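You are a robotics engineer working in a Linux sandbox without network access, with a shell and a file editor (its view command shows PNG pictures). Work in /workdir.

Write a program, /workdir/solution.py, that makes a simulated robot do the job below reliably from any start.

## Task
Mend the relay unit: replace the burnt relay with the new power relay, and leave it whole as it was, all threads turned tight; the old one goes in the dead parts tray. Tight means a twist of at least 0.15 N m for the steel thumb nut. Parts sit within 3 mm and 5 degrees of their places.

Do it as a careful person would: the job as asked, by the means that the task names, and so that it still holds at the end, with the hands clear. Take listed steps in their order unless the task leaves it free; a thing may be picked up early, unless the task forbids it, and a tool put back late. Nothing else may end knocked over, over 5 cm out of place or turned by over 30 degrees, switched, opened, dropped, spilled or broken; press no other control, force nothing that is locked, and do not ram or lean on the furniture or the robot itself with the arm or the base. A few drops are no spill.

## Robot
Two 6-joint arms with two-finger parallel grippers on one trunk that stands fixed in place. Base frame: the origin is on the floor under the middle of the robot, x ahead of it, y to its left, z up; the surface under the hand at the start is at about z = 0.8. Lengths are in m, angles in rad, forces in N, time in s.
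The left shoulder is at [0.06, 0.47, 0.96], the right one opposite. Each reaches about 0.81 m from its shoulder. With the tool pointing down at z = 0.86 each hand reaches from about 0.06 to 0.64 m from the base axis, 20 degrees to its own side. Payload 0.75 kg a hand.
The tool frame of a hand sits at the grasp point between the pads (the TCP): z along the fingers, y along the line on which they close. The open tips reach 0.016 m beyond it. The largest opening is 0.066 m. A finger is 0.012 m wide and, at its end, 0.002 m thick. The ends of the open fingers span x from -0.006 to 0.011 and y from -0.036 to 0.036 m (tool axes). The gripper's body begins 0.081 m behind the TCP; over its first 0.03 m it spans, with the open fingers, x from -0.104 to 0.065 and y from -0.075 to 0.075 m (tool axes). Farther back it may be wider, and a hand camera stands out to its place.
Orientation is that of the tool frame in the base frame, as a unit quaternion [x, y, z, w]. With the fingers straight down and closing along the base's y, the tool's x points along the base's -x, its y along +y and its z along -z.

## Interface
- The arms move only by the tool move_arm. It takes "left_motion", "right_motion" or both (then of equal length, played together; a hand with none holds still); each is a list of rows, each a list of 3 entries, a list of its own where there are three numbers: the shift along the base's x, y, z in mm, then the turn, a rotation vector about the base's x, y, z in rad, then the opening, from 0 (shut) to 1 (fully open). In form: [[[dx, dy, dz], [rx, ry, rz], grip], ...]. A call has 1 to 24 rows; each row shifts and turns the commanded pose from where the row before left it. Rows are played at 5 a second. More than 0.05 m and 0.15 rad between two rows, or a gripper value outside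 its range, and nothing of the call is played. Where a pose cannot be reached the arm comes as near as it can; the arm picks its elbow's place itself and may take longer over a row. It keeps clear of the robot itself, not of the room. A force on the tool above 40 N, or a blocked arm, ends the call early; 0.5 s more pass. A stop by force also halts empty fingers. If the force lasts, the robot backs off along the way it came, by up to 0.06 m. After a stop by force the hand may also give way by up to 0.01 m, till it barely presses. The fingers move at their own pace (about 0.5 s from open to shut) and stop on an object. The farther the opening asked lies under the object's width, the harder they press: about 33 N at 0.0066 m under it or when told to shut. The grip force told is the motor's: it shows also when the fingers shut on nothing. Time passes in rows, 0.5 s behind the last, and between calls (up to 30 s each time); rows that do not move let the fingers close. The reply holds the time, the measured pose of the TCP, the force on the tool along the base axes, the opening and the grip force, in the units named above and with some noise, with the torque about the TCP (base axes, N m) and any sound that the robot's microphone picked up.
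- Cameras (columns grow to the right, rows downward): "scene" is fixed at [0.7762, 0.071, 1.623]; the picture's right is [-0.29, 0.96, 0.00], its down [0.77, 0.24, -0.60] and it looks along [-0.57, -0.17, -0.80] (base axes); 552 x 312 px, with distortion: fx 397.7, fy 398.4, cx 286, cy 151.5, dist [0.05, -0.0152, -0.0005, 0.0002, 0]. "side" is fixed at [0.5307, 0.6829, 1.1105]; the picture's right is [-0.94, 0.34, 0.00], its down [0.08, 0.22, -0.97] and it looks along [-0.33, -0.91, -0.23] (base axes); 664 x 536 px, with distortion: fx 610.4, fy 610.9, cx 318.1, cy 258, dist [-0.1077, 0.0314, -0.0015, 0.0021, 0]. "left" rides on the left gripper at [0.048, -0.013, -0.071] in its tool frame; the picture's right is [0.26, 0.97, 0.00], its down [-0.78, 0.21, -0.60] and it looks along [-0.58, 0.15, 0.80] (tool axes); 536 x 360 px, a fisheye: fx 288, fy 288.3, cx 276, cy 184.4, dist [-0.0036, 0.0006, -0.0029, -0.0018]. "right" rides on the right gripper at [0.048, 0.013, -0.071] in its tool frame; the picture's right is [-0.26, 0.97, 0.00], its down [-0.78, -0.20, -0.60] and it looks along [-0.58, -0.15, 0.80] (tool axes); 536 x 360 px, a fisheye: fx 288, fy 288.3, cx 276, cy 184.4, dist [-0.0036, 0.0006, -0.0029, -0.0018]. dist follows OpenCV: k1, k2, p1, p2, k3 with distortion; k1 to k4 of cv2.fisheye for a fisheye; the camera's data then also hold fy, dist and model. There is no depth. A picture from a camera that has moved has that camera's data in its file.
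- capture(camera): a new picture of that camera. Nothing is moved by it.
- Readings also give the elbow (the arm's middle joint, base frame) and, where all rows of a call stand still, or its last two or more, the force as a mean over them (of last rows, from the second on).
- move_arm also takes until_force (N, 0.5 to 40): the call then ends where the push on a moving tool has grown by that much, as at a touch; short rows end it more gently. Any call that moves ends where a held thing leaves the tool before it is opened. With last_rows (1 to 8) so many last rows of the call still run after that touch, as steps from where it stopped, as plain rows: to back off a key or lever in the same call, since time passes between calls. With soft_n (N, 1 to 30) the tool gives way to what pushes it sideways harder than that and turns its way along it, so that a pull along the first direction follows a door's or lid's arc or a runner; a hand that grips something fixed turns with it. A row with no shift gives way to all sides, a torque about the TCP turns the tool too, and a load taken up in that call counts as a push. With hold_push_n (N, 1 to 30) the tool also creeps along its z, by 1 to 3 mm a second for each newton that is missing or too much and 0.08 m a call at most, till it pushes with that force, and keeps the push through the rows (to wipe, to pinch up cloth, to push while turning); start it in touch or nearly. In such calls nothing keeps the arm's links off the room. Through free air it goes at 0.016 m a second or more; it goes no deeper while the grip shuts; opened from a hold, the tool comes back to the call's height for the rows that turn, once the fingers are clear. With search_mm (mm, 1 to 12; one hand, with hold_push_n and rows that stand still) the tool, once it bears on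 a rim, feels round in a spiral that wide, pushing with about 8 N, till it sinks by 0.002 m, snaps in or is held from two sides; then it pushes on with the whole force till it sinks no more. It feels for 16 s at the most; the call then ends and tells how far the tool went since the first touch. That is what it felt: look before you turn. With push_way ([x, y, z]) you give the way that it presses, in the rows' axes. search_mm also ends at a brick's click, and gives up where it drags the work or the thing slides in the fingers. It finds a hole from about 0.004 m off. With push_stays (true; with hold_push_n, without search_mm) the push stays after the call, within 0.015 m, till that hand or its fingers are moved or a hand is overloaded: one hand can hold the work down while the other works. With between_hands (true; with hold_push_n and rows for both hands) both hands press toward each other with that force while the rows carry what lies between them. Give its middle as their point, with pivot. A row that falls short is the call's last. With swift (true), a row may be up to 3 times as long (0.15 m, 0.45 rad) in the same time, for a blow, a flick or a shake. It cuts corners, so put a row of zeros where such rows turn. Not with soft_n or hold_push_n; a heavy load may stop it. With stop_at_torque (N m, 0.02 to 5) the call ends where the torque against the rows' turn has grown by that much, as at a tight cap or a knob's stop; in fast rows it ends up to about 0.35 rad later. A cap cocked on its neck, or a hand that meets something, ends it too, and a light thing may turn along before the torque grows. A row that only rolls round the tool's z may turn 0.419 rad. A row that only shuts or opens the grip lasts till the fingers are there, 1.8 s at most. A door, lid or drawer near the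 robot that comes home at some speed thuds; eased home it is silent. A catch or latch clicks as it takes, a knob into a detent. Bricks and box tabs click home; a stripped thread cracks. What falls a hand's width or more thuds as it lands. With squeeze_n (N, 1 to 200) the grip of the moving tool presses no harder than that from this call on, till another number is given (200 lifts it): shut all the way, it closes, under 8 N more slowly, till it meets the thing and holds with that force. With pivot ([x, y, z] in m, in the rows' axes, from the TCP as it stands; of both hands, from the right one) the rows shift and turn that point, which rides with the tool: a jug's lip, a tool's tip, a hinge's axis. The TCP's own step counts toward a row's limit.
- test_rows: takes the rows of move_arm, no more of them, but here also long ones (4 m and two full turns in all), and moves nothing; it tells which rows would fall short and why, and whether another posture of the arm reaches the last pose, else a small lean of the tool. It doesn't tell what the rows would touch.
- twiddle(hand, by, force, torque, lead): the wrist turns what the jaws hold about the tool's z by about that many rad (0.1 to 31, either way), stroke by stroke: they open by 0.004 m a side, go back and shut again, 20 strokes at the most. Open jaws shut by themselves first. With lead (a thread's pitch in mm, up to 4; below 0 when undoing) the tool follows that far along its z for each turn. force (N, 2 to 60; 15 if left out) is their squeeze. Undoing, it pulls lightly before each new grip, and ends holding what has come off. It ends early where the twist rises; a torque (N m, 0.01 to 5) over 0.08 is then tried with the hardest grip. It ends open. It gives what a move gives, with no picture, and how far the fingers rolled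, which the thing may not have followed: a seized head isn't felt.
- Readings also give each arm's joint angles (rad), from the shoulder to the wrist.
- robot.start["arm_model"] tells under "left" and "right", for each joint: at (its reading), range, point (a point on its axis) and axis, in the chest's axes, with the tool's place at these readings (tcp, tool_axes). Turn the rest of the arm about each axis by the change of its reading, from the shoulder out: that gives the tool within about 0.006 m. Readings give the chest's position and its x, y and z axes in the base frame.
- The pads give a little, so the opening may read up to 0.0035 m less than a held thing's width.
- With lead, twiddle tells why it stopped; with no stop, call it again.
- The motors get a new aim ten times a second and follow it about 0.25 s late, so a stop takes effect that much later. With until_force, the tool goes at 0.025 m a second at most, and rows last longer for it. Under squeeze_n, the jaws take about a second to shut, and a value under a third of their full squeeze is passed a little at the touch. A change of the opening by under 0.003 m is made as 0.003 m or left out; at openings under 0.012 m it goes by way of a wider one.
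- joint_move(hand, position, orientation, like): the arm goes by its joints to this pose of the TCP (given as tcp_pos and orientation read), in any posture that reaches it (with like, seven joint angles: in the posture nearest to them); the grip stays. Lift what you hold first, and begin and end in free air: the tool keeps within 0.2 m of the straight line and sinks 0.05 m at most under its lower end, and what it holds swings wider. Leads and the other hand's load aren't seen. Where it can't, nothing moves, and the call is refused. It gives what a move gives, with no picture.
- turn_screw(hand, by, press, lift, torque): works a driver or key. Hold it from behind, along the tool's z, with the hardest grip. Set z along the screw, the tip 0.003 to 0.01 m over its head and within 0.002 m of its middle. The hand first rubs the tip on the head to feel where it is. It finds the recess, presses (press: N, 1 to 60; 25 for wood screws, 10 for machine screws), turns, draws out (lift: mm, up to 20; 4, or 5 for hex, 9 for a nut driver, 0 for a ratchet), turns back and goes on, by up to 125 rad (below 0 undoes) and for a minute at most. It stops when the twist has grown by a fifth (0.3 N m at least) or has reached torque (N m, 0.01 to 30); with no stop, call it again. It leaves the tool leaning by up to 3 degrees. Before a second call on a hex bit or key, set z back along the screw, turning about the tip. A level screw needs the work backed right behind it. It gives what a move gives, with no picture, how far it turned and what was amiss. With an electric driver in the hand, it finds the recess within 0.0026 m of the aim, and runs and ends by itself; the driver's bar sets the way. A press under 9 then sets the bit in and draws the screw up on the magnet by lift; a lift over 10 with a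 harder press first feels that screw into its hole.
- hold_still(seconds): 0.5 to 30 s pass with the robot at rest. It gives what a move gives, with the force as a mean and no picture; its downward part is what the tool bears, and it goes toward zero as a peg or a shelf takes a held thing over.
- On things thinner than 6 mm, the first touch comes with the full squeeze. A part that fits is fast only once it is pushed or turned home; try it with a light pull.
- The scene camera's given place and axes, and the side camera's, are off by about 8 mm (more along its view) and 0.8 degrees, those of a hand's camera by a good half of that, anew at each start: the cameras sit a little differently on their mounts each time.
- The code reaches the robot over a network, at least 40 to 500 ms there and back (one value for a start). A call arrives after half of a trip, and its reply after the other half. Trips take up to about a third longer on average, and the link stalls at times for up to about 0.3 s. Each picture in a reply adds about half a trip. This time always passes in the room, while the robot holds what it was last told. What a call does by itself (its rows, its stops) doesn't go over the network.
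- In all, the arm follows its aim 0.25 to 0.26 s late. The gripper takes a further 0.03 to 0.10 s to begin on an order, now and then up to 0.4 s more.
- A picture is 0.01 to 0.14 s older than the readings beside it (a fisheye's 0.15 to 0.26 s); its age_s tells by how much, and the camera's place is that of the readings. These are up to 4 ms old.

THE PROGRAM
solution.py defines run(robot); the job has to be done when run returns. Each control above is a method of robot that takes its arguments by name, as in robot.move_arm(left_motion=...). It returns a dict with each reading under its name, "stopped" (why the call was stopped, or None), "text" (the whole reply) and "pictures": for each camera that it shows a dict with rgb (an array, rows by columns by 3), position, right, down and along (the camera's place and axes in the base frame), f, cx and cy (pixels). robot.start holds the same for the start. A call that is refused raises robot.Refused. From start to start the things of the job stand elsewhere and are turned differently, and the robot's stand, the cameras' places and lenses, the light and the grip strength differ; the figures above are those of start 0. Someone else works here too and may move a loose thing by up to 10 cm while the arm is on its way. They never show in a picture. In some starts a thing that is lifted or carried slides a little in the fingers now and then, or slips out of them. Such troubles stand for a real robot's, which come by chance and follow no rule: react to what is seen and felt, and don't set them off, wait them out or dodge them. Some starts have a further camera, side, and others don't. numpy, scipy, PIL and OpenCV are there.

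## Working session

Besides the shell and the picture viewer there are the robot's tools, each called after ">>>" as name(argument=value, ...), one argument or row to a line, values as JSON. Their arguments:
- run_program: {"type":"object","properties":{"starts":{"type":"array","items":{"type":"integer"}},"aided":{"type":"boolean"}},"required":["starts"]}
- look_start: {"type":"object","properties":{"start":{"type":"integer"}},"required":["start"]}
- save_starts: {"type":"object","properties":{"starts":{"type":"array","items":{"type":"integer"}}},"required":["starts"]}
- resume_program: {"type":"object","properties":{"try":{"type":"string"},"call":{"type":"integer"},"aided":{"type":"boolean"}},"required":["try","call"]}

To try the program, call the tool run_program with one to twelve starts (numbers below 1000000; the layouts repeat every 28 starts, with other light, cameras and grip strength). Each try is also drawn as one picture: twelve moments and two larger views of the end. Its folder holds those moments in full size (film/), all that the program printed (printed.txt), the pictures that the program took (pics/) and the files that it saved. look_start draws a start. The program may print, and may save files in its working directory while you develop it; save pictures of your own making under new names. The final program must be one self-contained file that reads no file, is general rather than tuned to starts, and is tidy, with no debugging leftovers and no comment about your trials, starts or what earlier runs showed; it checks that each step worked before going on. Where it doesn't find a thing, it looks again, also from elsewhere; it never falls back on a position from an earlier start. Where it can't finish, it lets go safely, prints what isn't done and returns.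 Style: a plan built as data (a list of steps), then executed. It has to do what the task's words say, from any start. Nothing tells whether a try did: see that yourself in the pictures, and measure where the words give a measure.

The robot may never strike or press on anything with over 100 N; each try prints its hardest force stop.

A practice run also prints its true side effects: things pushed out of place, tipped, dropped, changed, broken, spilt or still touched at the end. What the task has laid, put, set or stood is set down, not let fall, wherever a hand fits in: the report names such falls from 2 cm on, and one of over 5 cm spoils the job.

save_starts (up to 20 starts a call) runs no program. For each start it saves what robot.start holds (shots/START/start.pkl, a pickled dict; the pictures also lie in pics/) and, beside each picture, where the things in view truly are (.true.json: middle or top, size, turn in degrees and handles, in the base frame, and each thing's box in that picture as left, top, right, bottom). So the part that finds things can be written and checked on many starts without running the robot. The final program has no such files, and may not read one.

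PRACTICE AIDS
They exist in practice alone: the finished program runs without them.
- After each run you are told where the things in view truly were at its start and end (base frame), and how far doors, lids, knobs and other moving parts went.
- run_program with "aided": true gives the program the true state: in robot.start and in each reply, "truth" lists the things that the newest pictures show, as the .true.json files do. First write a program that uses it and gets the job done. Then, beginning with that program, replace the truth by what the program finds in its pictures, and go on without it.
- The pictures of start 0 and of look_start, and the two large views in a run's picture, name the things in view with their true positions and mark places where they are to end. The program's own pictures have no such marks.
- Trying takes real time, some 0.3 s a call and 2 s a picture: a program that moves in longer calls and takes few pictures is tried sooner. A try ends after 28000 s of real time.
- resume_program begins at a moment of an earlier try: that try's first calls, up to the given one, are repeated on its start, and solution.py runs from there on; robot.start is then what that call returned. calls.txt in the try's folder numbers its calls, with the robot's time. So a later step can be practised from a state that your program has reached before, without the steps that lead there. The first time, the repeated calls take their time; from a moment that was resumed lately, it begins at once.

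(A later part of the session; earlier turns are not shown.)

```bash
cd /workdir; cat src/b_vision2.py src/c_arm.py src/d_cal.py
```

```text
RELAY_MIDDLE = shift(z=0.029)


def relay_skin():
    """Patches of a relay's surface about its middle: place, normal times area, part (case, label, foot, pins)."""
    patches = []
    for paint, low, high, count in ((0, (-14, -12, 14.2), (14, 12, 45), (6, 6, 7)),
                                    (2, (-14, -12, 9), (14, 12, 14.2), (6, 6, 2)),
                                    (3, (-8, -9, 0), (8, 9, 9), (4, 4, 2))):
        cell = np.subtract(high, low) / count
        for index in np.ndindex(*count):
            for axis in range(3):
                for side, last in ((-1, 0), (1, count[axis] - 1)):
                    normal = np.eye(3)[axis] * side
                    point = low + (np.add(index, 0.5) + normal / 2) * cell
                    if index[axis] == last and (axis < 2 or (paint, side) in ((0, 1), (2, -1))):
                        label = axis == 2 and paint == 0 and abs(point[0]) < 10 and abs(point[1]) < 9
                        patches.append(np.r_[point * MM, normal * cell.prod() / cell[axis], paint + label])
    patches = np.array(patches)
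    return apply(inv(RELAY_MIDDLE), patches[:, :3]), patches[:, 3:6], patches[:, 6].astype(int)


def relay_patches(picture, colour, near, radius):
    """Place, pixels and area of the patches of this colour and a relay's size around a place, nearest first."""
    found = []
    for blob in blobs(colour(picture), 25):
        place = picture.on_level(blob.mean(0), near[2])[0]
        area = len(blob) * (norm(place - picture.pose[:3, 3]) / picture.focal[0] / MM) ** 2
        if 300 < area < 2000 and norm(place - near) < radius:
            found.append((place, blob, area))
    return sorted(found, key=lambda patch: norm(patch[0] - near))


def meeting_point(eyes, rays, near):
    """The point nearest to some rays, drawn faintly toward a guess."""
    across = np.eye(3) - rays[:, :, None] * rays[:, None]
    pull = 0.002 * np.eye(3)
    return np.linalg.solve(across.sum(0) + pull, np.einsum("nij,nj->i", across, eyes) + pull @ near)


def paint_maps(picture, colour, blob):
    """How well each pixel suits a relay's case of this colour, its label, its black foot and its pins."""
    warm, _, light = picture.hues(0.4)
    hull = cv2.fillConvexPoly(np.zeros(warm.shape, np.uint8), cv2.convexHull(blob.astype(np.int32)), 1)
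    case = colour(picture) & grown(hull, 2)
    if colour is Picture.orange:
        lead = picture.smooth[..., 0] - picture.smooth[..., 2] * np.exp(picture.grey[0] - picture.grey[2])
        case &= lead > 0.3 * cv2.dilate(lead, np.ones((3, 3)))
    bench = np.median(light[grown(hull, 16) & ~grown(hull, 6)])
    plain, lighter = np.clip(4 * warm + 1.4, -0.4, 0.8), np.clip(2 * (light - bench), 0, 1)
    label = np.where(case | ~grown(hull, 1), -1, 3 * lighter - 1)
    foot = np.where(case, -1, np.where(hull, plain - 1.4 * lighter, plain))
    pins = np.where(grown(hull, 2), 0, lighter * (plain > 0.4))
    if colour is Picture.brown:
        label, foot = case * 2 - 1, np.where(case, 0, plain * (light < 0.3))
    maps = np.dstack([case * 2 - 1, label, foot, pins]) * ~picture.hidden[..., None]
    return cv2.GaussianBlur(maps.astype(np.float32), (0, 0), 1.2)


def match_relay(views, colour, near):
    """A relay's pose, however it lies, from (picture, patch of its case's colour) pairs; and the match's merit."""
    points, normals, paint = relay_skin()
    coloured = paint <= (colour is Picture.brown)
    maps = [paint_maps(picture, colour, blob) for picture, blob in views]
    eyes = np.array([picture.pose[:3, 3] for picture, _ in views])

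    def locate(pixels):
        rays = [picture.pose[:3, :3] @ picture.rays(p)[0] for (picture, _), p in zip(views, pixels)]
        return meeting_point(eyes, np.array(rays), near)

    def merit(turns, place):
        total, middles = 0, []
        for (picture, blob), suits, eye in zip(views, maps, eyes):
            lens = (picture.pixels(place + np.eye(3) * MM) - picture.pixels(place)) / MM
            sight = turns.transpose(0, 2, 1) @ (eye - place)
            area = np.maximum(sight @ normals.T - (points * normals).sum(1), 0) / norm(eye - place)
            spread = points @ turns.transpose(0, 2, 1) @ lens / (1 - sight @ points.T / (sight[0] @ sight[0]))[..., None]
            shown = area * coloured + 1e-6
            middles.append(blob.mean(0) - np.einsum("np,npk->nk", shown, spread) / shown.sum(1)[:, None])
            index = np.clip(np.rint(spread + middles[-1][:, None]).astype(int), 0, picture.size - 1)
            total = total + (area * suits[index[..., 1], index[..., 0], paint]).sum(1) / 1000
        return total / len(views), np.array(middles)

    place, chance = locate([blob.mean(0) for _, blob in views]), np.random.default_rng(0)
    turns = Rotation.random(6000, random_state=0).as_matrix()
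    place = locate(np.median(merit(turns[:200], place)[1], 1))
    turns = turns[np.argsort(-merit(turns, place)[0])[:100]]
    for stride in (0.14, 0.1, 0.07, 0.05, 0.03, 0.02):
        tries = rot(chance.normal(0, stride, (30, 3)) * (np.arange(30) > 0)[:, None]) @ turns[:, None]
        merits, middles = merit(tries.reshape(-1, 3, 3), place)
        turns = tries[np.arange(len(turns)), merits.reshape(-1, 30).argmax(1)]
        best = merits.argmax()
        place = locate(middles[:, best])
    return pose(tries.reshape(-1, 3, 3)[best], place) @ inv(RELAY_MIDDLE), merits[best]


def shade(picture, T, y0, y1):
    """Mean log brightness of a band of the label of the relay at pose T; nan where it is hidden."""
    band = np.mgrid[-9:9:37j, y0:y1:9j, 45:45:1j].reshape(3, -1).T * MM
    pixels = picture.pixels(apply(T, band))
    return np.log(picture.colours(pixels).mean(1) + 5).mean() if picture.inside(pixels).all() else np.nan


class Bench:
    """A map of where the pictures show bare bench."""

    CELL = 0.005

    def __init__(self):
        self.cells = np.mgrid[0.1:0.7:self.CELL, -0.95:0.95:self.CELL, BENCH:BENCH:1j][..., 0].transpose(1, 2, 0)
        self.votes = np.zeros(self.cells.shape[:2])

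    def add(self, picture):
        """Bare bench is blue and no brighter than its surroundings; near pictures count most."""
        warm, green, light = (cv2.medianBlur(hue.astype(np.float32), 5) for hue in picture.hues(1.2))
        blue = (warm < -0.2) & (np.abs(green) < 0.1) & ~picture.hidden
        if blue.mean() < 0.02:
            return
        v, u = np.indices(blue.shape) / 300
        terms = np.dstack([u ** 0, u, v, u * u, u * v, v * v])
        bare = blue & (light < terms @ np.linalg.lstsq(terms[blue], light[blue], rcond=None)[0] + 0.45)
        sight = apply(inv(picture.pose), self.cells)
        pixels = picture.project(sight)
        seen = picture.inside(pixels, 12) & (unit(sight)[..., 2] > 0.55)
        self.votes += seen * (picture.pick(bare, pixels) - 0.55) / norm(sight, axis=2) ** 4

    def distances(self, point):
        return norm(self.cells[..., :2] - point[:2], axis=2)

    def place_for(self, discs, shoulder, wish, taken):
        """A point near the wish and in easy reach, with free bench in these discs (shift along y, radius)."""
        bare = cv2.medianBlur((self.votes > 0).astype(np.uint8), 5)
        room = cv2.distanceTransform(np.pad(bare, 1), cv2.DIST_L2, 5)[1:-1, 1:-1] * self.CELL
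        room = np.min([room] + [self.distances(point) - radius for point, radius in taken], 0)
        spare = np.min([np.roll(room, -round(y / self.CELL), 1) - radius for y, radius in discs], 0)
        for y, _ in discs:
            spare[np.abs(self.distances(shoulder - [0, y, 0]) - 0.385) > 0.125] = -1
        merit = np.minimum(spare, 0.005) + 0.1 * np.minimum(spare, 0.03) - 0.02 * self.distances(wish)
        best = np.unravel_index(merit.argmax(), merit.shape)
        if spare[best] < -0.025:
            raise Trouble("no free place shows on the bench")
        return self.cells[best]


# ---------------------------------------------------------------- arms

class Arm:
    """One arm, moved by true poses: joint offsets and friction are made up for."""

    JOINTS = [0, 1, 3, 4, 5, 6]
    HAND, REACH = 0.2, 0.598
    SLACK = np.array([4.0, 0.0, 8.0, 3.6, 3.2, 4.0]) * 1e-3

    def __init__(self, link, hand):
        self.link, self.hand = link, hand
        start = link.reply
        model = start["arm_model"][hand]
        chest = np.array(start["chest position"])
        self.home = pose(rot(rotvec(np.array(model["tool_axes"]).T)), model["tcp"] + chest)
        self.points = np.array(model["point"])[self.JOINTS] + chest
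        axes = unit(np.array(model["axis"])[self.JOINTS])
        self.signs = np.r_[np.ones(5), np.sign(axes[5] @ self.home[:3, 2])]
        self.axes = axes * self.signs[:, None]
        self.zero = np.array(model["at"])[self.JOINTS] * self.signs
        self.shoulder = self.points[1]
        self.offsets, self.bias = np.zeros(6), np.eye(4)
        self.lag = np.zeros(6)
        self.grip = 1.0
        self.axis = -UP
        self.read_mount = inv(self.read_pose()) @ camera_pose(start["pictures"][hand])
        self.mount = self.read_mount.copy()

    def read(self, name):
        return np.array(self.link.reply[self.hand + "_" + name])

    def read_pose(self):
        return pose(Rotation.from_quat(self.read("orientation")).as_matrix(), self.read("tcp_pos"))

    @property
    def width(self):
        return float(self.read("gripper_width"))

    def chain(self, q):
        """Tool pose and Jacobian at these joint angles."""
        T, points, axes = np.eye(4), np.zeros((6, 3)), np.zeros((6, 3))
        for j, R in enumerate(rot(self.axes * (q - self.zero)[:, None])):
            points[j], axes[j] = apply(T, self.points[j]), T[:3, :3] @ self.axes[j]
            T = T @ pose(R, self.points[j] - R @ self.points[j])
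        T = T @ self.home
        return T, np.c_[np.cross(axes, T[:3, 3] - points), axes].T

    def solve(self, T, q):
        """Joint angles near q for a tool pose, and what they fall short by."""
        for _ in range(40):
            now, J = self.chain(q)
            error = gap(now, T)
            if np.abs(error).max() < 1e-5:
                break
            step = np.linalg.solve(J.T @ J + 1e-5 * np.eye(6), J.T @ error)
            q = q + step * min(1.0, 0.4 / np.abs(step).max())
        return q, np.abs(error).max()

    def joints(self, read_pose=None):
        seed = self.read("joint angles")[self.JOINTS] * self.signs
        return self.solve(self.read_pose() if read_pose is None else read_pose, seed)[0]

    def tool_at(self, q):
        """The tool's true pose at these joint readings."""
        return self.bias @ self.chain(q + self.offsets)[0]

    def readings_at(self, T, q):
        """The joint readings, near q, at which the tool truly has this pose."""
        return self.solve(inv(self.bias) @ T, q + self.offsets)[0] - self.offsets

    @property
    def tool(self):
        return self.tool_at(self.joints())

    def slack(self, T):
        """Half the dead band of each joint; the shoulder's grows with its load."""
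        slack = self.SLACK.copy()
        slack[1] = 0.0013 + 0.0215 * norm((T[:3, 3] - self.shoulder)[:2])
        return slack

    def bearing(self, point):
        """Direction from the shoulder to a point, seen from above."""
        return np.arctan2(point[1] - self.shoulder[1], point[0] - self.shoulder[0])

    def distance(self, T):
        """How far a pose is from the shoulder, seen from above."""
        return norm(T[:2, 3] - self.shoulder[:2])

    def stretch(self, T):
        """How far the wrist is from the shoulder at this pose."""
        return norm(apply(inv(self.bias) @ T, [0, 0, -self.HAND]) - self.shoulder)

    def leaned(self, T, pivot=None, axis=None, spare=0.0):
        """This pose, leaned about the pivot just enough to bring it within reach."""
        pivot = shift(*(T[:3, 3] if pivot is None else pivot))
        inward = spin(self.bearing(T[:3, 3]))[:, 1] * -1
        axis = inward if axis is None else axis * np.sign(axis @ inward)
        for angle in np.arange(0, 0.8, 0.005):
            leaned = pivot @ pose(rot(axis * angle)) @ inv(pivot) @ T
            if self.stretch(leaned) < self.REACH - spare:
                return leaned
        raise Trouble(f"the {self.hand} hand does not reach there")

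    def roll_at(self, T):
        """The wrist's roll at this pose."""
        seed = np.array([self.zero[0], 0, 1.2, 0, 1.3, 0])
        turned = self.bearing(T[:3, 3]) - self.bearing(self.home[:3, 3])
        seed[0] += turned * self.axes[0, 2]
        seed[5] = rotvec(self.chain(seed)[0][:3, :3].T @ T[:3, :3])[2]
        return wrap(self.readings_at(T, seed)[5])

    def route(self, goal, step, detour=0.0):
        """Poses and joint readings along the straight line, unwinding the wrist if need be."""
        q, start = self.joints(), self.tool
        way, swing = goal[:3, 3] - start[:3, 3], swing_to(start[:3, 2], goal[:3, 2])
        roll = rotvec((rot(swing) @ start[:3, :3]).T @ goal[:3, :3])[2] + detour
        count = int(max(norm(way) / step, np.hypot(norm(swing), roll) / 0.125)) + 1
        route = []
        for share in np.arange(1, count + 1) / count:
            T = moved(start, np.r_[way, swing] * share) @ pose(spin(roll * share))
            q = self.readings_at(T, q)
            route.append((T, q))
        if abs(q[5]) > np.pi and not detour:
            return self.route(goal, step, wrap(q[5]) - q[5])
        return route

    def follow(self, goal, step):
        """Moves once along the straight line to a true pose; the arm's sag stays in its plane."""
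        route, q = self.route(goal, step), self.joints()
        lag, aims, count = self.lag, [q + self.lag], len(route)
        for T, joints in route:
            last, q = q, joints
            lag = np.clip(lag + 10 * (q - last), -self.slack(T), self.slack(T))
            aims.append(q + lag)
        sag = swing_to(self.chain(aims[0])[0][:3, 2], self.axis)
        poses = [turned(self.chain(aim)[0], rot(self.axes[0] * (aim[0] - aims[0][0])) @ sag) for aim in aims]
        steps = [gap(a, b) for a, b in zip(poses, poses[1:])]
        steps[-1:] = [steps[-1] * 0.65, steps[-1] * 0.35] if count > 1 else steps[-1:]
        self.play(steps + [np.zeros(6)])
        self.note_lag(lag, q - self.joints(), self.slack(goal))

    def slide(self, way, step=0.012):
        """Shifts the tool without a turn of its aim, which is the steadier kind of move."""
        q = self.joints()
        T, J = self.chain(q + self.offsets)
        slack, to_joints = self.slack(T), inv(J)[:, :3]
        count = int(norm(way) / step) + 1
        aims = np.outer(np.arange(1, count + 1) / count, way)
        wanted = aims.copy()
        for _ in range(200):
            lags = self.lag + aims @ to_joints.T
            aims += 0.3 * (wanted - (lags - np.clip(lags, -slack, slack)) @ J[:3].T)
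        steps = np.diff(np.vstack([np.zeros(3), aims, aims[-1]]), axis=0)
        self.play(np.c_[steps, 0 * steps])
        lag = np.clip(lags[-1], -slack, slack)
        self.note_lag(lag, q + lags[-1] - lag - self.joints(), slack)

    def note_lag(self, lag, short, slack):
        """Keeps where each joint rests in its dead band; one that was dragged is at the edge."""
        dragged = np.abs(lag) > 0.99 * slack
        self.lag = np.clip(lag + np.where(dragged, 0.2, 1.0) * short, -slack, slack)

    def go(self, goal, within=0.004, step=0.03):
        """Moves to a true pose and corrects until the tool is that near to it."""
        for _ in range(3):
            self.follow(goal, step)
            if norm(gap(self.tool, goal)[3:]) < (0.012 if within < 0.004 else 0.06):
                break
        self.settle(goal[:3, 3], within)
        if norm(gap(self.tool, goal) * [1, 1, 1, 0.05, 0.05, 0.05]) > within + 0.008:
            raise Trouble(f"the {self.hand} hand did not get to its place")

    def settle(self, point, within):
        for _ in range(10):
            way = point - self.tool[:3, 3]
            if norm(way * [1, 1, 0.5]) < within or norm(self.read("force")) > 25:
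                break
            self.slide(way)

    def creep(self, way, stride, force):
        """Shifts the tool stride by stride, up or down; tells whether it got there unhindered."""
        start, along = self.tool[:3, 3], unit(way)
        for _ in range(int((2 * norm(way) + 0.04) / stride)):
            before = self.tool[:3, 3]
            rest = (start + way - before) @ along
            if rest < 0.0007:
                return True
            asked = min(rest, stride)
            self.slide(along * asked + 0.7 * (start + way - before - along * rest), 0.005)
            push = -self.read("force")[2] * np.sign(along[2]) - force
            if push > 8 or push > 0 and (self.tool[:3, 3] - before) @ along < 0.5 * asked:
                break
        return False

    def feel_in(self, force):
        """Presses the load on the rim where it has caught, and feels round till it sinks."""
        self.play(np.zeros((3, 6)), hold_push_n=force, search_mm=3, push_way=[0, 0, -1])
        self.lag = np.zeros(6)

    def set_grip(self, width):
        self.grip = float(np.clip(width / 0.066, 0, 1))
        self.play(np.zeros((2, 6)))

    def shoot(self, masked=True):
        """A picture of the hand's camera, with its true place and the fingers masked."""
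        shot = Picture(self.link.robot.capture(camera=self.hand)["pictures"][self.hand])
        shot.joints = self.joints(shot.pose @ inv(self.read_mount))
        shot.width = self.width
        return self.place(shot) if masked else shot

    def place(self, shot):
        shot.pose = self.tool_at(shot.joints) @ self.mount
        shot.hidden = finger_mask(shot, self.mount, shot.width, 3)
        shot.balance(shot.smooth[~grown(~shot.hidden, 12)])
        return shot

    def rolls(self, angle, rise=0.0, pace=0.4):
        """Steps that roll the wrist alone, by this angle about the tool's z."""
        count = int(abs(angle) / pace) + 1
        return [np.r_[UP * rise, self.axis * angle] / count] * count

    def wind(self, angle):
        self.play(self.rolls(angle - self.joints()[5]))

    def find_axis(self, end):
        """Rolls half a turn, up to this wrist angle, to learn the axis of the commanded pose."""
        self.wind(end - np.sign(end) * np.pi)
        before = self.read_pose()[:3, 2]
        self.play(self.rolls(np.sign(end) * np.pi))
        self.axis = unit(self.axis + (self.read_pose()[:3, 2] - before) / 2)

    def play(self, steps, **options):
        rows = []
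        for step in steps:
            turn = 0.41 if norm(np.cross(step[3:], self.axis)) < 1e-6 else 0.145
            parts = int(max(norm(step[:3]) / 0.048, norm(step[3:]) / turn)) + 1
            rows += [[(step[:3] / parts / MM).tolist(), (step[3:] / parts).tolist(), self.grip]] * parts
            self.axis = rot(step[3:]) @ self.axis
        for first in range(0, len(rows), 24):
            motion = {self.hand + "_motion": rows[first:first + 24]}
            reply = self.link.call("move_arm", **motion, **options)
            if reply["stopped"]:
                self.axis = self.read_pose()[:3, 2]
                break
        return reply


class Link:
    """The line to the robot; it keeps the newest readings."""

    def __init__(self, robot):
        self.robot, self.reply = robot, robot.start

    def call(self, control, **arguments):
        self.reply = getattr(self.robot, control)(**arguments)
        return self.reply

    def overview(self, camera):
        """A picture of a fixed camera, balanced on the robot's grey plinth."""
        picture = Picture(self.robot.capture(camera=camera)["pictures"][camera])
        plinth = picture.pixels(np.mgrid[0.02:0.18:9j, -0.35:0.35:30j, 0.83:0.83:1j].reshape(3, -1).T)
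        picture.balance(picture.colours(plinth[picture.inside(plinth)]))
        return picture



def calibrate(arm, mount, sightings, anchor):
    """Fits the joint offsets and the camera's turn to sightings of the standing unit.

    A sighting is (joint readings, the unit's pose in the camera's frame).
    Returns the unit's pose and how far off each sighting is, in standard errors.
    """
    tips, top = shift(0.004, 0, 0.008), shift(z=0.07)
    spread = [0.01, 0.006, 0.006, 0.05, 0.03, 0.05] + [0.0003] * 3 + [0.005] * 3 + [0.03, 0.03, 0.03]

    def unpack(x):
        return (x[:6], tips @ moved(np.eye(4), x[6:12]) @ inv(tips) @ mount,
                anchor @ pose(spin(x[14]), [x[12], x[13], 0]))

    def misses(x):
        offsets, new_mount, place = unpack(x)
        rows = [gap(place @ top, arm.chain(q + offsets)[0] @ new_mount @ seen @ top)
                / ([0.0007] * 3 + [0.004] * 3) for q, seen in sightings]
        return np.r_[np.ravel(rows), x / spread]

    x = np.r_[arm.offsets, np.zeros(9)]
    result = least_squares(misses, x, loss="soft_l1", x_scale=0.01, max_nfev=25)
    arm.offsets, arm.mount, place = unpack(result.x)
    return place, np.abs(result.fun[:-15]).reshape(-1, 6).max(1)


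def learn_arm(arm, shots, shape, anchor):
    """Calibrates an arm on its pictures of the closed unit; returns the unit's pose."""
    mount, score = find_mount(shots, arm.read_mount)
    if score < 0.6:
        raise Trouble(f"the {arm.hand} camera does not show the fingers clearly")
    arm.mount, arm.bias, place = mount, np.eye(4), anchor
    for rough in (True, False):
        sightings = []
        for shot in map(arm.place, shots):
            guesses = [inv(shot.pose) @ place]
            for _ in range(2 if rough else 1):
                guesses.append(align_cover(shot, guesses[-1]))
            fit = best_fit(shape, [(shot, np.eye(4))], guesses, [0.02] * 3 + [0.2] * 3, (10, 6, 4, 2.5, 2))
            if fit.score > 0.65:
                sightings.append((shot.joints, fit.pose))
        if len(sightings) < (2 if rough else 4):
            raise Trouble(f"the {arm.hand} camera does not show the unit where it was")
        place, errors = calibrate(arm, mount, sightings, anchor)
    while errors.max() > 4:
        if len(sightings) == 4:
            raise Trouble(f"the {arm.hand} camera's views of the unit disagree")
        del sightings[errors.argmax()]
        place, errors = calibrate(arm, mount, sightings, anchor)
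    return place
```

```bash
cd /workdir; cat src/e_hand.py; sed -n 1,330p src/f_job.py
```

```text
# ---------------------------------------------------------------- things

class Thing:
    """Something on the bench. Its clearest outline lies at `level`; other things keep `berth` away from it."""

    pose, fitted, lost = None, False, False

    def __init__(self, name, shape, level, berth):
        self.name, self.shape, self.level, self.berth = name, shape, level, berth

    def refit(self, shot, guesses):
        """Takes the best pose that the picture bears out; tells whether there is one."""
        tilt = 0.04 if self.lost else 0.007
        fit = best_fit(self.shape, [(shot, shot.pose)], guesses if self.lost else map(levelled, guesses),
                       [0.006, 0.006, 0.003, tilt, tilt, 0.05], (12, 8, 5, 3, 2, 2))
        if fit.score > 0.65 and fit.count > 35:
            self.pose = fit.pose
        return self.pose is fit.pose


class Part(Thing):
    """A thing that is carried. It is `fitted` to the unit, or loose; `lost` when its pose has to be found anew.

    The fingers find it `width` wide, or up to `wider` more, and carry it at the height `carry`; `slop` tells
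    how far it may shift in them. It waits at its `spot`. A small part is gripped round its `middle`, on one
    of its `faces`, and drops the last `tip` radians by itself when it is tipped up.
    """

    fitted, spot, wider = True, None, 0.006


class Cover(Part):
    width, carry, slop = 0.0125, 0.99, [0.002, 0.001, 0.002, 0.02, 0.06, 0.02]

    def __init__(self):
        super().__init__("cover", cover_shape(), 0.085, 0.11)


class Nut(Part):
    """A thumb nut; on its stud it is undone by `rise`."""

    width, carry, slop = 0.022, 0.946, [0.003, 0.001, 0.002, 0.01, 0.04, 0.001]
    middle, faces, tip = shift(z=0.01), 12, 0.2

    def __init__(self, stud):
        super().__init__("thumb nut", nut_shape(), 0.015, 0.025)
        self.stud, self.rise, self.hand = np.array(stud) * MM, 0.0, None


class Relay(Part):
    width, carry = 0.0227, 0.97
    middle, faces, tip = RELAY_MIDDLE, 4, 0.0

    def __init__(self, burnt):
        super().__init__("burnt relay" if burnt else "new relay", relay_shape(not burnt), 0.045, 0.03)
        if burnt:
            self.colour, self.slop, self.wider = Picture.brown, None, 0.03
        else:
            self.colour, self.slop, self.fitted = Picture.orange, [0.003, 0.001, 0.003, 0.02, 0.06, 0.02], False


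# ---------------------------------------------------------------- hands

PAD = shift(0.004, 0, 0.016)


class Hand(Arm):
    """An arm and its load; `hold` is the load's pose in the tool frame."""

    def __init__(self, link, hand):
        super().__init__(link, hand)
        self.load, self.hold = None, None

    def play(self, steps, **options):
        reply = super().play(steps, **options)
        surprise = reply["stopped"] and not options
        if surprise:
            self.link.call("hold_still", seconds=1.0)
        if self.load and self.width < 0.6 * self.load.width:
            thing, self.load = self.load, None
            thing.pose, thing.lost = self.carried, True
            self.set_grip(thing.width + 0.014)
            self.slide(UP * 0.03)
            raise Trouble(f"the {thing.name} slipped out of the {self.hand} hand")
        if surprise:
            raise Trouble(f"the {self.hand} arm was stopped: {reply['stopped']}")
        return reply

    @property
    def carried(self):
        return self.tool @ self.hold

    def look(self):
        """A steady picture; the load is measured in it, then masked."""
        self.link.call("hold_still", seconds=0.5)
        shot = self.shoot()
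        if self.load and self.load.slop:
            guesses = [shift(*self.tool[2, :3] * -sunk * MM) @ self.hold for sunk in (0, 2.5, 5, 7.5, 10, 12.5)]
            fit = best_fit(self.load.shape, [(shot, self.mount)], guesses, self.load.slop)
            if fit.score > 0.7:
                self.hold = fit.pose
        if self.load:
            shot.hide(apply(self.carried, self.load.shape.points), 5)
        return shot

    def view(self, point, back, height, roll=0.0):
        """A pose for looking at a point: so far back from it, at this height."""
        R = spin(self.bearing(point) + roll)
        return self.leaned(pose(R @ DOWN, np.r_[point[:2], height] - R[:, 0] * back), spare=0.008)

    def within_roll(self, T):
        """This pose, rolled just enough to keep the wrist off its stops."""
        roll = self.roll_at(T)
        return T @ pose(spin(np.clip(roll, -2.95, 2.95) - roll))

    def travel(self, goal, within=0.004, floor=None):
        """Goes to a pose; a longer way leads up, across above the floor, and down."""
        floor = floor or (self.load.carry if self.load else 0.942)
        here = self.tool
        way = gap(here, goal)
        if norm(way[:2]) > 0.015 or norm(way[3:]) > 0.3:
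            for T in (here, goal):
                if T[2, 3] < floor - 0.005:
                    self.go(self.leaned(shift(z=floor - T[2, 3]) @ T), 0.008)
        self.go(goal, within)

    def rest(self):
        point = self.shoulder + [0.27, 0.08 * np.sign(self.shoulder[1]), 0.1]
        if norm(self.tool[:3, 3] - point) > 0.03:
            self.travel(self.view(point, 0, point[2]), 0.02)

    def pinch(self, thing):
        """Shuts the fingers and checks by their width that the thing is between them."""
        opening = self.width
        self.set_grip(0)
        if not -0.003 < self.width - thing.width < thing.wider:
            self.set_grip(opening)
            self.slide(-0.03 * self.tool[:3, 2])
            raise Trouble(f"the {self.hand} fingers missed the {thing.name}")

    def grasp(self, thing):
        self.pinch(thing)
        self.load, self.hold, thing.lost = thing, inv(self.tool) @ thing.pose, False

    def close_in(self, grip, run=0.025, short=0.003):
        """Goes the last part of the way to a grip along the fingers, feeling for obstacles."""
        self.travel(grip @ shift(z=-run), 0.0008)
        if not self.creep(grip[:3, 3] - self.tool[:3, 3], 0.007, 5):
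            self.slide(-0.001 * grip[:3, 2])
            if norm(grip[:3, 3] - self.tool[:3, 3]) > short + 0.001:
                self.slide(-run * grip[:3, 2])
                raise Trouble(f"something is in the way of the {self.hand} fingers")

    def release(self, back=0.03):
        """Lets go, and backs off along the fingers."""
        self.load.pose, self.load = self.carried, None
        self.set_grip(self.width + 0.016)
        self.slide(-back * self.tool[:3, 2])

    def put_down(self, place, floor=None):
        """Lowers the load until it bears on its place, and lets go."""
        self.travel(self.leaned(shift(z=0.022) @ place @ inv(self.hold)), 0.003, floor)
        self.look()
        height = self.carried[2, 3] - place[2, 3]
        if self.creep(-UP * (height - 0.008), 0.006, 5) and self.creep(-UP * 0.02, 0.002, 4.5):
            raise Trouble(f"the {self.load.name} found nothing to stand on")
        if self.carried[2, 3] - place[2, 3] > 0.016:
            raise Trouble(f"something is in the way of the {self.load.name}")
        self.release()


# ---------------------------------------------------------------- the job

SURVEY = [(0.06, 0.19, 0, 0), (0.05, 0.16, 1.2, 0), (0.05, 0.17, -1.2, 0),
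          (0.09, 0.2, 0.3, 0.3), (0.02, 0.18, -0.5, -0.25), (0.03, 0.16, 0, 0)]
RELAY_VIEWS = [(0.09, 0), (0.08, 0.9), (0.06, 1.8), (0.08, -0.9), (0.05, -1.8), (0.04, 0.3), (0.08, 2.6), (0.11, 1.3)]
NUT_TURNS = [spin(way) @ rot([tilt, 0, 0]) for tilt, count in ((0, 1), (0.8, 8), (np.pi / 2, 18), (np.pi, 1))
             for way in np.arange(count) * 2 * np.pi / count]
COVER_TILTS = [np.eye(3)] + [rot(np.multiply(axis, tilt)) for axis in COMPASS[1:] for tilt in (0.25, 0.5, 0.75)]
COVER_ROOM = [(-0.045, 0.085), (0.045, 0.085)]
YARD_ROOM = [(0, 0.05), (0.07, 0.08), (0.14, 0.06)]
ALONG = spin(np.pi) @ DOWN
LEAD = MM / (2 * np.pi)
THREAD = 0.006
WOUND = 2.75
TIGHT = 0.165


def gripper_hull(opening):
    """Points on the underside of the gripper's body and on its fingers (tool frame), and the room each needs."""
    body = np.mgrid[-104:65:13j, -75:75:11j, -81:-81:1j].reshape(3, -1).T
    camera = np.mgrid[30:68:3j, -8:34:3j, -58:-58:1j].reshape(3, -1).T
    fingers = [(x, side * (opening / MM / 2 + y), z) for z in np.arange(15, -67, -4.5) for side in (-1, 1)
               for x in np.linspace(0.36 * z - 7, 12 - 0.18 * z, 4) for y in (1.6 - 0.1 * z, 10 - 0.52 * z)]
    points = np.vstack([body, camera, fingers]) * MM
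    return points, np.interp(-points[:, 2], [-0.016, 0.06], [0.003, 0.012])


GRIPPER = gripper_hull(0.042)


class Job:
    """The steps of the job. Each may be called again after a mishap and goes on from there."""

    def __init__(self, robot):
        self.link = Link(robot)
        self.right, self.left = self.hands = [Hand(self.link, hand) for hand in HANDS]
        self.bench = Bench()
        self.unit = Thing("relay unit", cover_shape((0, 0)), 0.085, 0.15)
        self.tray = Thing("dead parts tray", tray_shape(), 0.024, 0.1)
        self.cover, self.nuts = Cover(), [Nut(stud) for stud in STUDS]
        self.relay, self.burnt = Relay(burnt=False), Relay(burnt=True)
        self.socket = None
        self.chance = np.random.default_rng(0)

    # ---- keeping track

    def mark(self, part, fitted):
        """Notes that a part has left or joined the unit, which changes the unit's looks."""
        part.fitted = fitted
        if self.cover.fitted:
            self.unit.shape = cover_shape([nut.rise if nut.fitted else None for nut in self.nuts])
            self.unit.level = 0.085
        else:
            odd = "burnt" if self.burnt.fitted else "good" if self.relay.fitted else "empty"
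            self.unit.shape = open_shape([odd if i == self.socket else "good" for i in range(3)])
            self.unit.level = 0.029

    def others(self, part):
        """The things that stand about, other than this one."""
        things = [self.unit, self.tray, self.cover, *self.nuts, self.relay, self.burnt]
        return [thing for thing in things if thing is not part and not thing.fitted]

    def free_place(self, hand, part, discs, wish, promised=()):
        """A point on the bench with room for a part, clear also of the spots promised to other parts."""
        taken = [(thing.pose[:3, 3], thing.berth) for thing in self.others(part)]
        taken += [(other.spot[:3, 3], other.berth + 0.03) for other in promised]
        return self.bench.place_for(discs, hand.shoulder, wish, taken)

    def ground(self, points):
        """These points, dropped onto the unit or the bench."""
        over = (np.abs(apply(inv(self.unit.pose), points)[..., :2]) < [0.09, 0.06]).all(-1)
        return points * [1, 1, 0] + np.multiply.outer(BENCH + over * self.unit.level, UP)

    def use(self, hand):
        """Gets the other hand out of the way."""
        (self.left if hand is self.right else self.right).rest()
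        return hand

    # ---- finding things

    def mask_alikes(self, picture, thing):
        """Masks what could be taken for the thing."""
        poses = []
        if isinstance(thing, Nut):
            poses = [self.stud(nut, 0.085) if nut.fitted else nut.pose for nut in self.nuts if nut is not thing]
        elif isinstance(thing, Relay) and self.socket is not None:
            poses = [self.socket_pose(index) for index in range(3) if index != self.socket]
            poses += [self.relay.pose] * (thing is self.burnt)
        for T in poses:
            picture.hide(apply(T, thing.shape.points), 3)
        return picture

    def look_for(self, hand, thing, point, back, height, roll):
        if not hand.load:
            hand.grip = 1.0
        hand.travel(hand.view(point, back, height, roll), 0.02)
        return self.mask_alikes(hand.look(), thing)

    def find_flat(self, hand, thing, span=0.13):
        """Finds the unit or the tray around its last place."""
        for roll, height in ((0, 1.03), (1.2, 1.0), (-1.2, 1.0), (2.5, 1.0), (0, 1.1)):
            shot = self.look_for(hand, thing, thing.pose[:3, 3], 0.09, height, roll)
            if thing.refit(shot, spot_flat(shot, thing.shape, thing.level, thing.pose, span)):
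                return
        raise Trouble(f"the {thing.name} is not to be seen")

    def sight(self, hand, part, height, turns, ground, step, guesses=()):
        """The best fit of a part that lies somehow on this ground, in pictures from three sides."""
        turn = self.chance.uniform(-0.4, 0.4)
        shots = [self.look_for(hand, part, ground.mean(0), 0.06, height, turn + roll) for roll in (-1.7, 0, 1.7)]
        guesses = spot_tumbled(shots, part.shape, turns, ground, step) + list(guesses)
        reaches = (12, 8, 5, 3, 2, 2) if part is self.cover else (4, 3, 2, 2)
        return best_fit(part.shape, [(shot, shot.pose) for shot in shots], guesses, [step] * 3 + [0.1] * 3, reaches)

    def nut_leads(self, nut):
        """Places where a nut may be: where it was, then what shows from high up around there."""
        last = nut.pose[:3, 3]
        yield last
        for near in last + np.multiply(COMPASS, 0.15):
            if nut.hand.distance(shift(*near)) < 0.64 and near[0] > 0.22:
                yield self.sight(nut.hand, nut, 1.04, NUT_TURNS, self.ground(grid(near, 0.09, 0.003)), 0.003).pose[:3, 3]

    def find_nut(self, nut):
        """Finds a nut's pose, however it lies; it may sit on its stud."""
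        on_stud = [self.stud(nut, height) for height in (0.085, 0.088, 0.091, 0.096)]
        for near in self.nut_leads(nut):
            height = max(self.ground(near)[2] + 0.1, 0.95)
            fit = self.sight(nut.hand, nut, height, NUT_TURNS, self.ground(grid(near, 0.04, 0.002)), 0.002, on_stud)
            if fit.score > 0.64 and fit.count > 100:
                off = gap(on_stud[0], fit.pose)
                nut.pose, nut.rise, nut.lost = fit.pose, np.clip(off[2], 0, THREAD), False
                return self.mark(nut, norm(off[:2]) < 0.004 and off[2] < 0.009 and fit.pose[2, 2] > 0.95)
        raise Trouble("the thumb nut is not to be seen")

    def find_cover(self):
        """Finds the loose cover's pose; it may lean on the unit."""
        last = self.cover.pose
        turns = [spin(heading(last) + turn) @ tilt for turn in np.arange(-0.6, 0.61, 0.15) for tilt in COVER_TILTS]
        turns += [spin(heading(last) + side * turn) for turn in np.arange(0.75, 1.6, 0.15) for side in (-1, 1)]
        ground = np.vstack([grid([*last[:2, 3], BENCH + z], 0.112, 0.008) for z in (0, 0.024, 0.048, 0.072, 0.096)])
        for height in (1.08, 1.04, 1.12):
            fit = self.sight(self.right, self.cover, height, turns, ground, 0.008)
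            if fit.score > 0.62:
                self.cover.pose = fit.pose
                return
        raise Trouble("the cover is not to be seen")

    def relay_leads(self, hand, relay):
        """Places where a relay may be: where it was, then patches of its colour anywhere."""
        near = np.r_[self.unit.pose[:2, 3] + [0.05, -0.2], BENCH + 0.02]
        if relay.pose is not None:
            near = self.ground((relay.pose @ relay.middle)[:3, 3]) + UP * 0.02
            yield near
        for picture in self.overviews():
            for place, _, _ in relay_patches(self.mask_alikes(picture, relay), relay.colour, near, 0.6)[:3]:
                if hand.distance(shift(*place)) < 0.66:
                    yield place

    def find_relay(self, hand, relay):
        """Finds a relay's pose, however it lies, from the three views that show most of its colour."""
        for near in self.relay_leads(hand, relay):
            hand, sightings = self.use(hand), []
            for count, (back, roll) in enumerate(RELAY_VIEWS):
                shot = self.look_for(hand, relay, near, back, max(near[2] + 0.12, 0.95), roll)
                for near, blob, area in relay_patches(shot, relay.colour, near, 0.04 if sightings else 0.15)[:1]:
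                    sightings.append((area, shot, blob))
                views = [view[1:] for view in sorted(sightings, key=lambda view: -view[0])[:3]]
                if count == 2 and not views:
                    break
                if count >= 4 and len(views) == 3 and any(view[0] is shot or count == 4 for view in views):
                    T, merit = match_relay(views, relay.colour, near)
                    if merit > (0.8 if relay is self.relay and count < 7 else 0.6):
                        relay.pose = self.read_label(relay, [view[0] for view in views], T) if T[2, 2] > 0.95 else T
                        relay.lost = False
                        off = np.ones(6) if self.socket is None else gap(self.socket_pose(), relay.pose)
                        return self.mark(relay, norm(off[:3]) < 0.006 and T[2, 2] > 0.95)
        raise Trouble(f"the {relay.name} is not to be seen")

    def read_label(self, relay, shots, T):
        """An upright relay's pose, turned so that the label's bold line is on its +y side."""
        guesses = [levelled(T) @ pose(spin(turn)) for turn in (0, np.pi / 2)]
        views = [(shot, shot.pose) for shot in shots]
        T = best_fit(relay.shape, views, guesses, [0.004] * 3 + [0.02, 0.02, 0.1]).pose
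        bold = np.nansum([shade(shot, T, -6.5, -2.5) - shade(shot, T, 2.5, 6.5) for shot in shots])
        return T if bold > 0 else T @ pose(spin(np.pi))

    def find(self, hand, thing):
        if isinstance(thing, Nut):
            self.find_nut(thing)
        elif isinstance(thing, Relay):
            self.find_relay(hand, thing)
        elif thing is self.cover:
            self.find_cover()
        else:
            self.find_flat(hand, thing)

    # ---- working by sight

    def approach(self, hand, thing, goal, rises=(0.065, 0.03)):
        """Brings the hand over goal(), which hangs on the thing's pose, by sight. Returns the last picture."""
        opening, confirmed = hand.grip, False
        for _ in range(4):
            for rise in rises:
                hand.grip, aim, last = opening, goal(), thing.pose
                hand.travel(hand.leaned(shift(z=rise) @ aim), 0.003)
                shot = hand.look()
                if not thing.refit(shot, [last]) and not confirmed:
                    thing.lost = isinstance(thing, Part)
                    (self.set_upright if isinstance(thing, (Nut, Relay)) else self.find)(hand, thing)
                    confirmed = norm(gap(last, thing.pose)[:2]) < 0.004
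                    break
                if norm(gap(aim, goal())[:2]) > 0.012:
                    break
            else:
                return shot
        raise Trouble(f"the {thing.name} does not stay in sight")

    def pick(self, hand, part, grip):
        """Takes a standing part; grip() is the tool's pose for that."""
        hand.grip = (part.width + 0.02) / 0.066
        self.approach(hand, part, grip)
        part.lost = True
        hand.close_in(grip())
        hand.grasp(part)
        hand.creep(UP * 0.02, 0.007, 14)
        hand.look()

    def line_up(self, hand, place):
        """Brings the load to place() by sight of both the load and the unit."""
        hand.go(place() @ inv(hand.hold), 0.0007)
        for _ in range(4):
            if not self.unit.refit(hand.look(), [self.unit.pose]):
                raise Trouble("the unit is not where it was")
            way = gap(hand.carried, place())[:3]
            if norm(way[:2]) < 0.0005:
                break
            hand.settle(hand.tool[:3, 3] + way, 0.0004)

    def seat(self, hand, place, clear, entered, force):
        """Lowers the load from a clear height till it has entered its place; where it catches, feels round."""
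        def height():
            return hand.carried[2, 3] - place[2, 3]

        for offset in np.multiply(COMPASS, 0.0015):
            hand.settle(hand.tool[:3, 3] + apply(place, offset + UP * clear) - hand.carried[:3, 3], 0.0004)
            hand.creep(-UP * (clear + 0.004), 0.0025, 5)
            if height() > entered:
                hand.feel_in(force)
            if height() < entered:
                return
            hand.creep(UP * max(clear - height(), 0.002), 0.004, 12)
            hand.look()
        raise Trouble(f"the {hand.load.name} does not go into its place")

    def stands_proud(self, hand, part, place):
        """How far a part is seen above place(), its seat on the unit."""
        shot = self.approach(hand, self.unit, lambda: hand.view(place()[:3, 3], 0.005, place()[2, 3] + part.level), (0.045,))
        guesses = [place() @ shift(z=z * MM) for z in (0, 3, 6, 9)]
        spread = [0.0004, 0.0004, 0.004, 0.005, 0.005, 0.01]
        fit = best_fit(part.shape, [(shot, shot.pose)], guesses, spread, (4, 3, 2, 2))
        if fit.score < 0.5:
            part.lost = True
            raise Trouble(f"the {part.name} does not show in its place")
        return fit.pose[2, 3] - place()[2, 3]

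    # ---- small parts, however they lie

    def crowding(self, part, T):
        """By how much the open gripper, on its way in to this grip on a part, lacks room."""
        points, needs = GRIPPER
        points, needs = apply(T, np.vstack([points, points - UP * 0.025])), np.tile(needs, 2)
        rooms = [thing.shape.room(apply(inv(thing.pose), points)) for thing in self.others(part)
                 if norm(thing.pose[:3, 3] - T[:3, 3]) < thing.berth + 0.15]
        rooms.append(points[:, 2] - BENCH - 2 * (needs - 0.003))
        return max((needs - np.min(rooms, 0)).max(), 0)

    def best_grip(self, hand, part):
        """The best grip across a tumbled part: near to upright, square to the part, in reach and with room."""
        M, choices = part.pose @ part.middle, []
        tip = np.maximum(M[:3, 3] - UP * 0.003, [-1, -1, BENCH + 0.0045])
        for angle in np.arange(part.faces) * 2 * np.pi / part.faces:
            y = M[:3, :3] @ spin(angle)[:, 1]
            level = unit(y * [1, 1, 0])
            for slant in np.arange(-0.3, 0.31, 0.15) if abs(y[2]) < 0.72 else ():
                for pitch in np.arange(-0.6, 0.61, 0.2):
                    side = slant - np.arcsin(y[2])
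                    R = np.c_[np.cross(UP, level), level, -UP] @ rot([side, 0, 0]) @ rot([0, pitch, 0])
                    T, askew = pose(R, tip) @ inv(PAD), abs(wrap(np.arccos(R[:, 2] @ M[:3, 2]), np.pi / 2))
                    cost = (300 * self.crowding(part, T) + 100 * max(hand.stretch(T) - 0.585, 0) + 2 * abs(slant)
                            + 0.6 * abs(side) + 0.5 * abs(pitch) + 0.3 * askew + 5 * max(askew - 0.62, 0))
                    choices.append((cost + self.chance.uniform(0, 0.1), T))
        choices = sorted(choices, key=lambda choice: choice[0])[:20]
        return min(choices, key=lambda choice: choice[0] + 0.05 * hand.roll_at(choice[1]) ** 2)[1]

    def take_tumbled(self, hand, part, grip, *square):
        """Closes on a part's sides, which the pads set square and centre."""
        hand.grip, part.lost = 0.64, True
        hand.close_in(hand.within_roll(grip), 0.04, 0.006)
        hand.grasp(part)
        middle, part.lost = hand.hold @ part.middle, True
        middle[1, 3] = 0
        hand.hold = squared(middle, *[way @ hand.tool[:3, :3] for way in square], np.eye(3)[1]) @ inv(part.middle)
        hand.creep(UP * 0.03, 0.01, 14)

    def lay_out(self, hand, part, yard):
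        """Sets a part down flat on free bench; one that lies gets its foot to the right."""
        if not hand.load:
            self.take_tumbled(hand, part, self.best_grip(hand, part))
        held = squared(hand.hold, np.eye(3)[1], UP)[:3, :3]
        R = max((spin(side * np.pi / 2) @ DOWN @ held for side in (1, -1)), key=lambda R: round(R[1, 2]))
        hand.put_down(part.shape.resting(R, yard))

    def tip_up(self, hand, part, yard):
        """Takes a laid-out part at a slant, turns it a quarter toward upright and sets it down again."""
        M = part.pose @ part.middle
        foot = unit(M[:3, 2] * [-1, -1, 0]) if M[2, 2] > -0.5 else np.array([0, -1, 0])
        R = np.c_[foot, np.cross(foot, UP), -UP] @ rot([0, 0.61, 0])
        tip = np.maximum(M[:3, 3] + R[:, 2] * 0.004, [-1, -1, BENCH + 0.0045])
        self.take_tumbled(hand, part, pose(R, tip) @ inv(PAD), UP)
        R = rot(hand.tool[:3, 1] * (part.tip - np.pi / 2)) @ hand.carried[:3, :3]
        hand.put_down(part.shape.resting(R, yard + [0, 0.14, 0]), floor=0.885)

    def top_grip(self, hand, part):
        if isinstance(part, Relay):
            return hand.within_roll(part.pose @ pose(ALONG, UP * 0.047))
        point = part.pose[:3, 3]
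        part.pose = pose(spin(hand.bearing(point)), point)
        return hand.leaned(part.pose @ self.nut_grip(part), point + UP * 0.0095)
```

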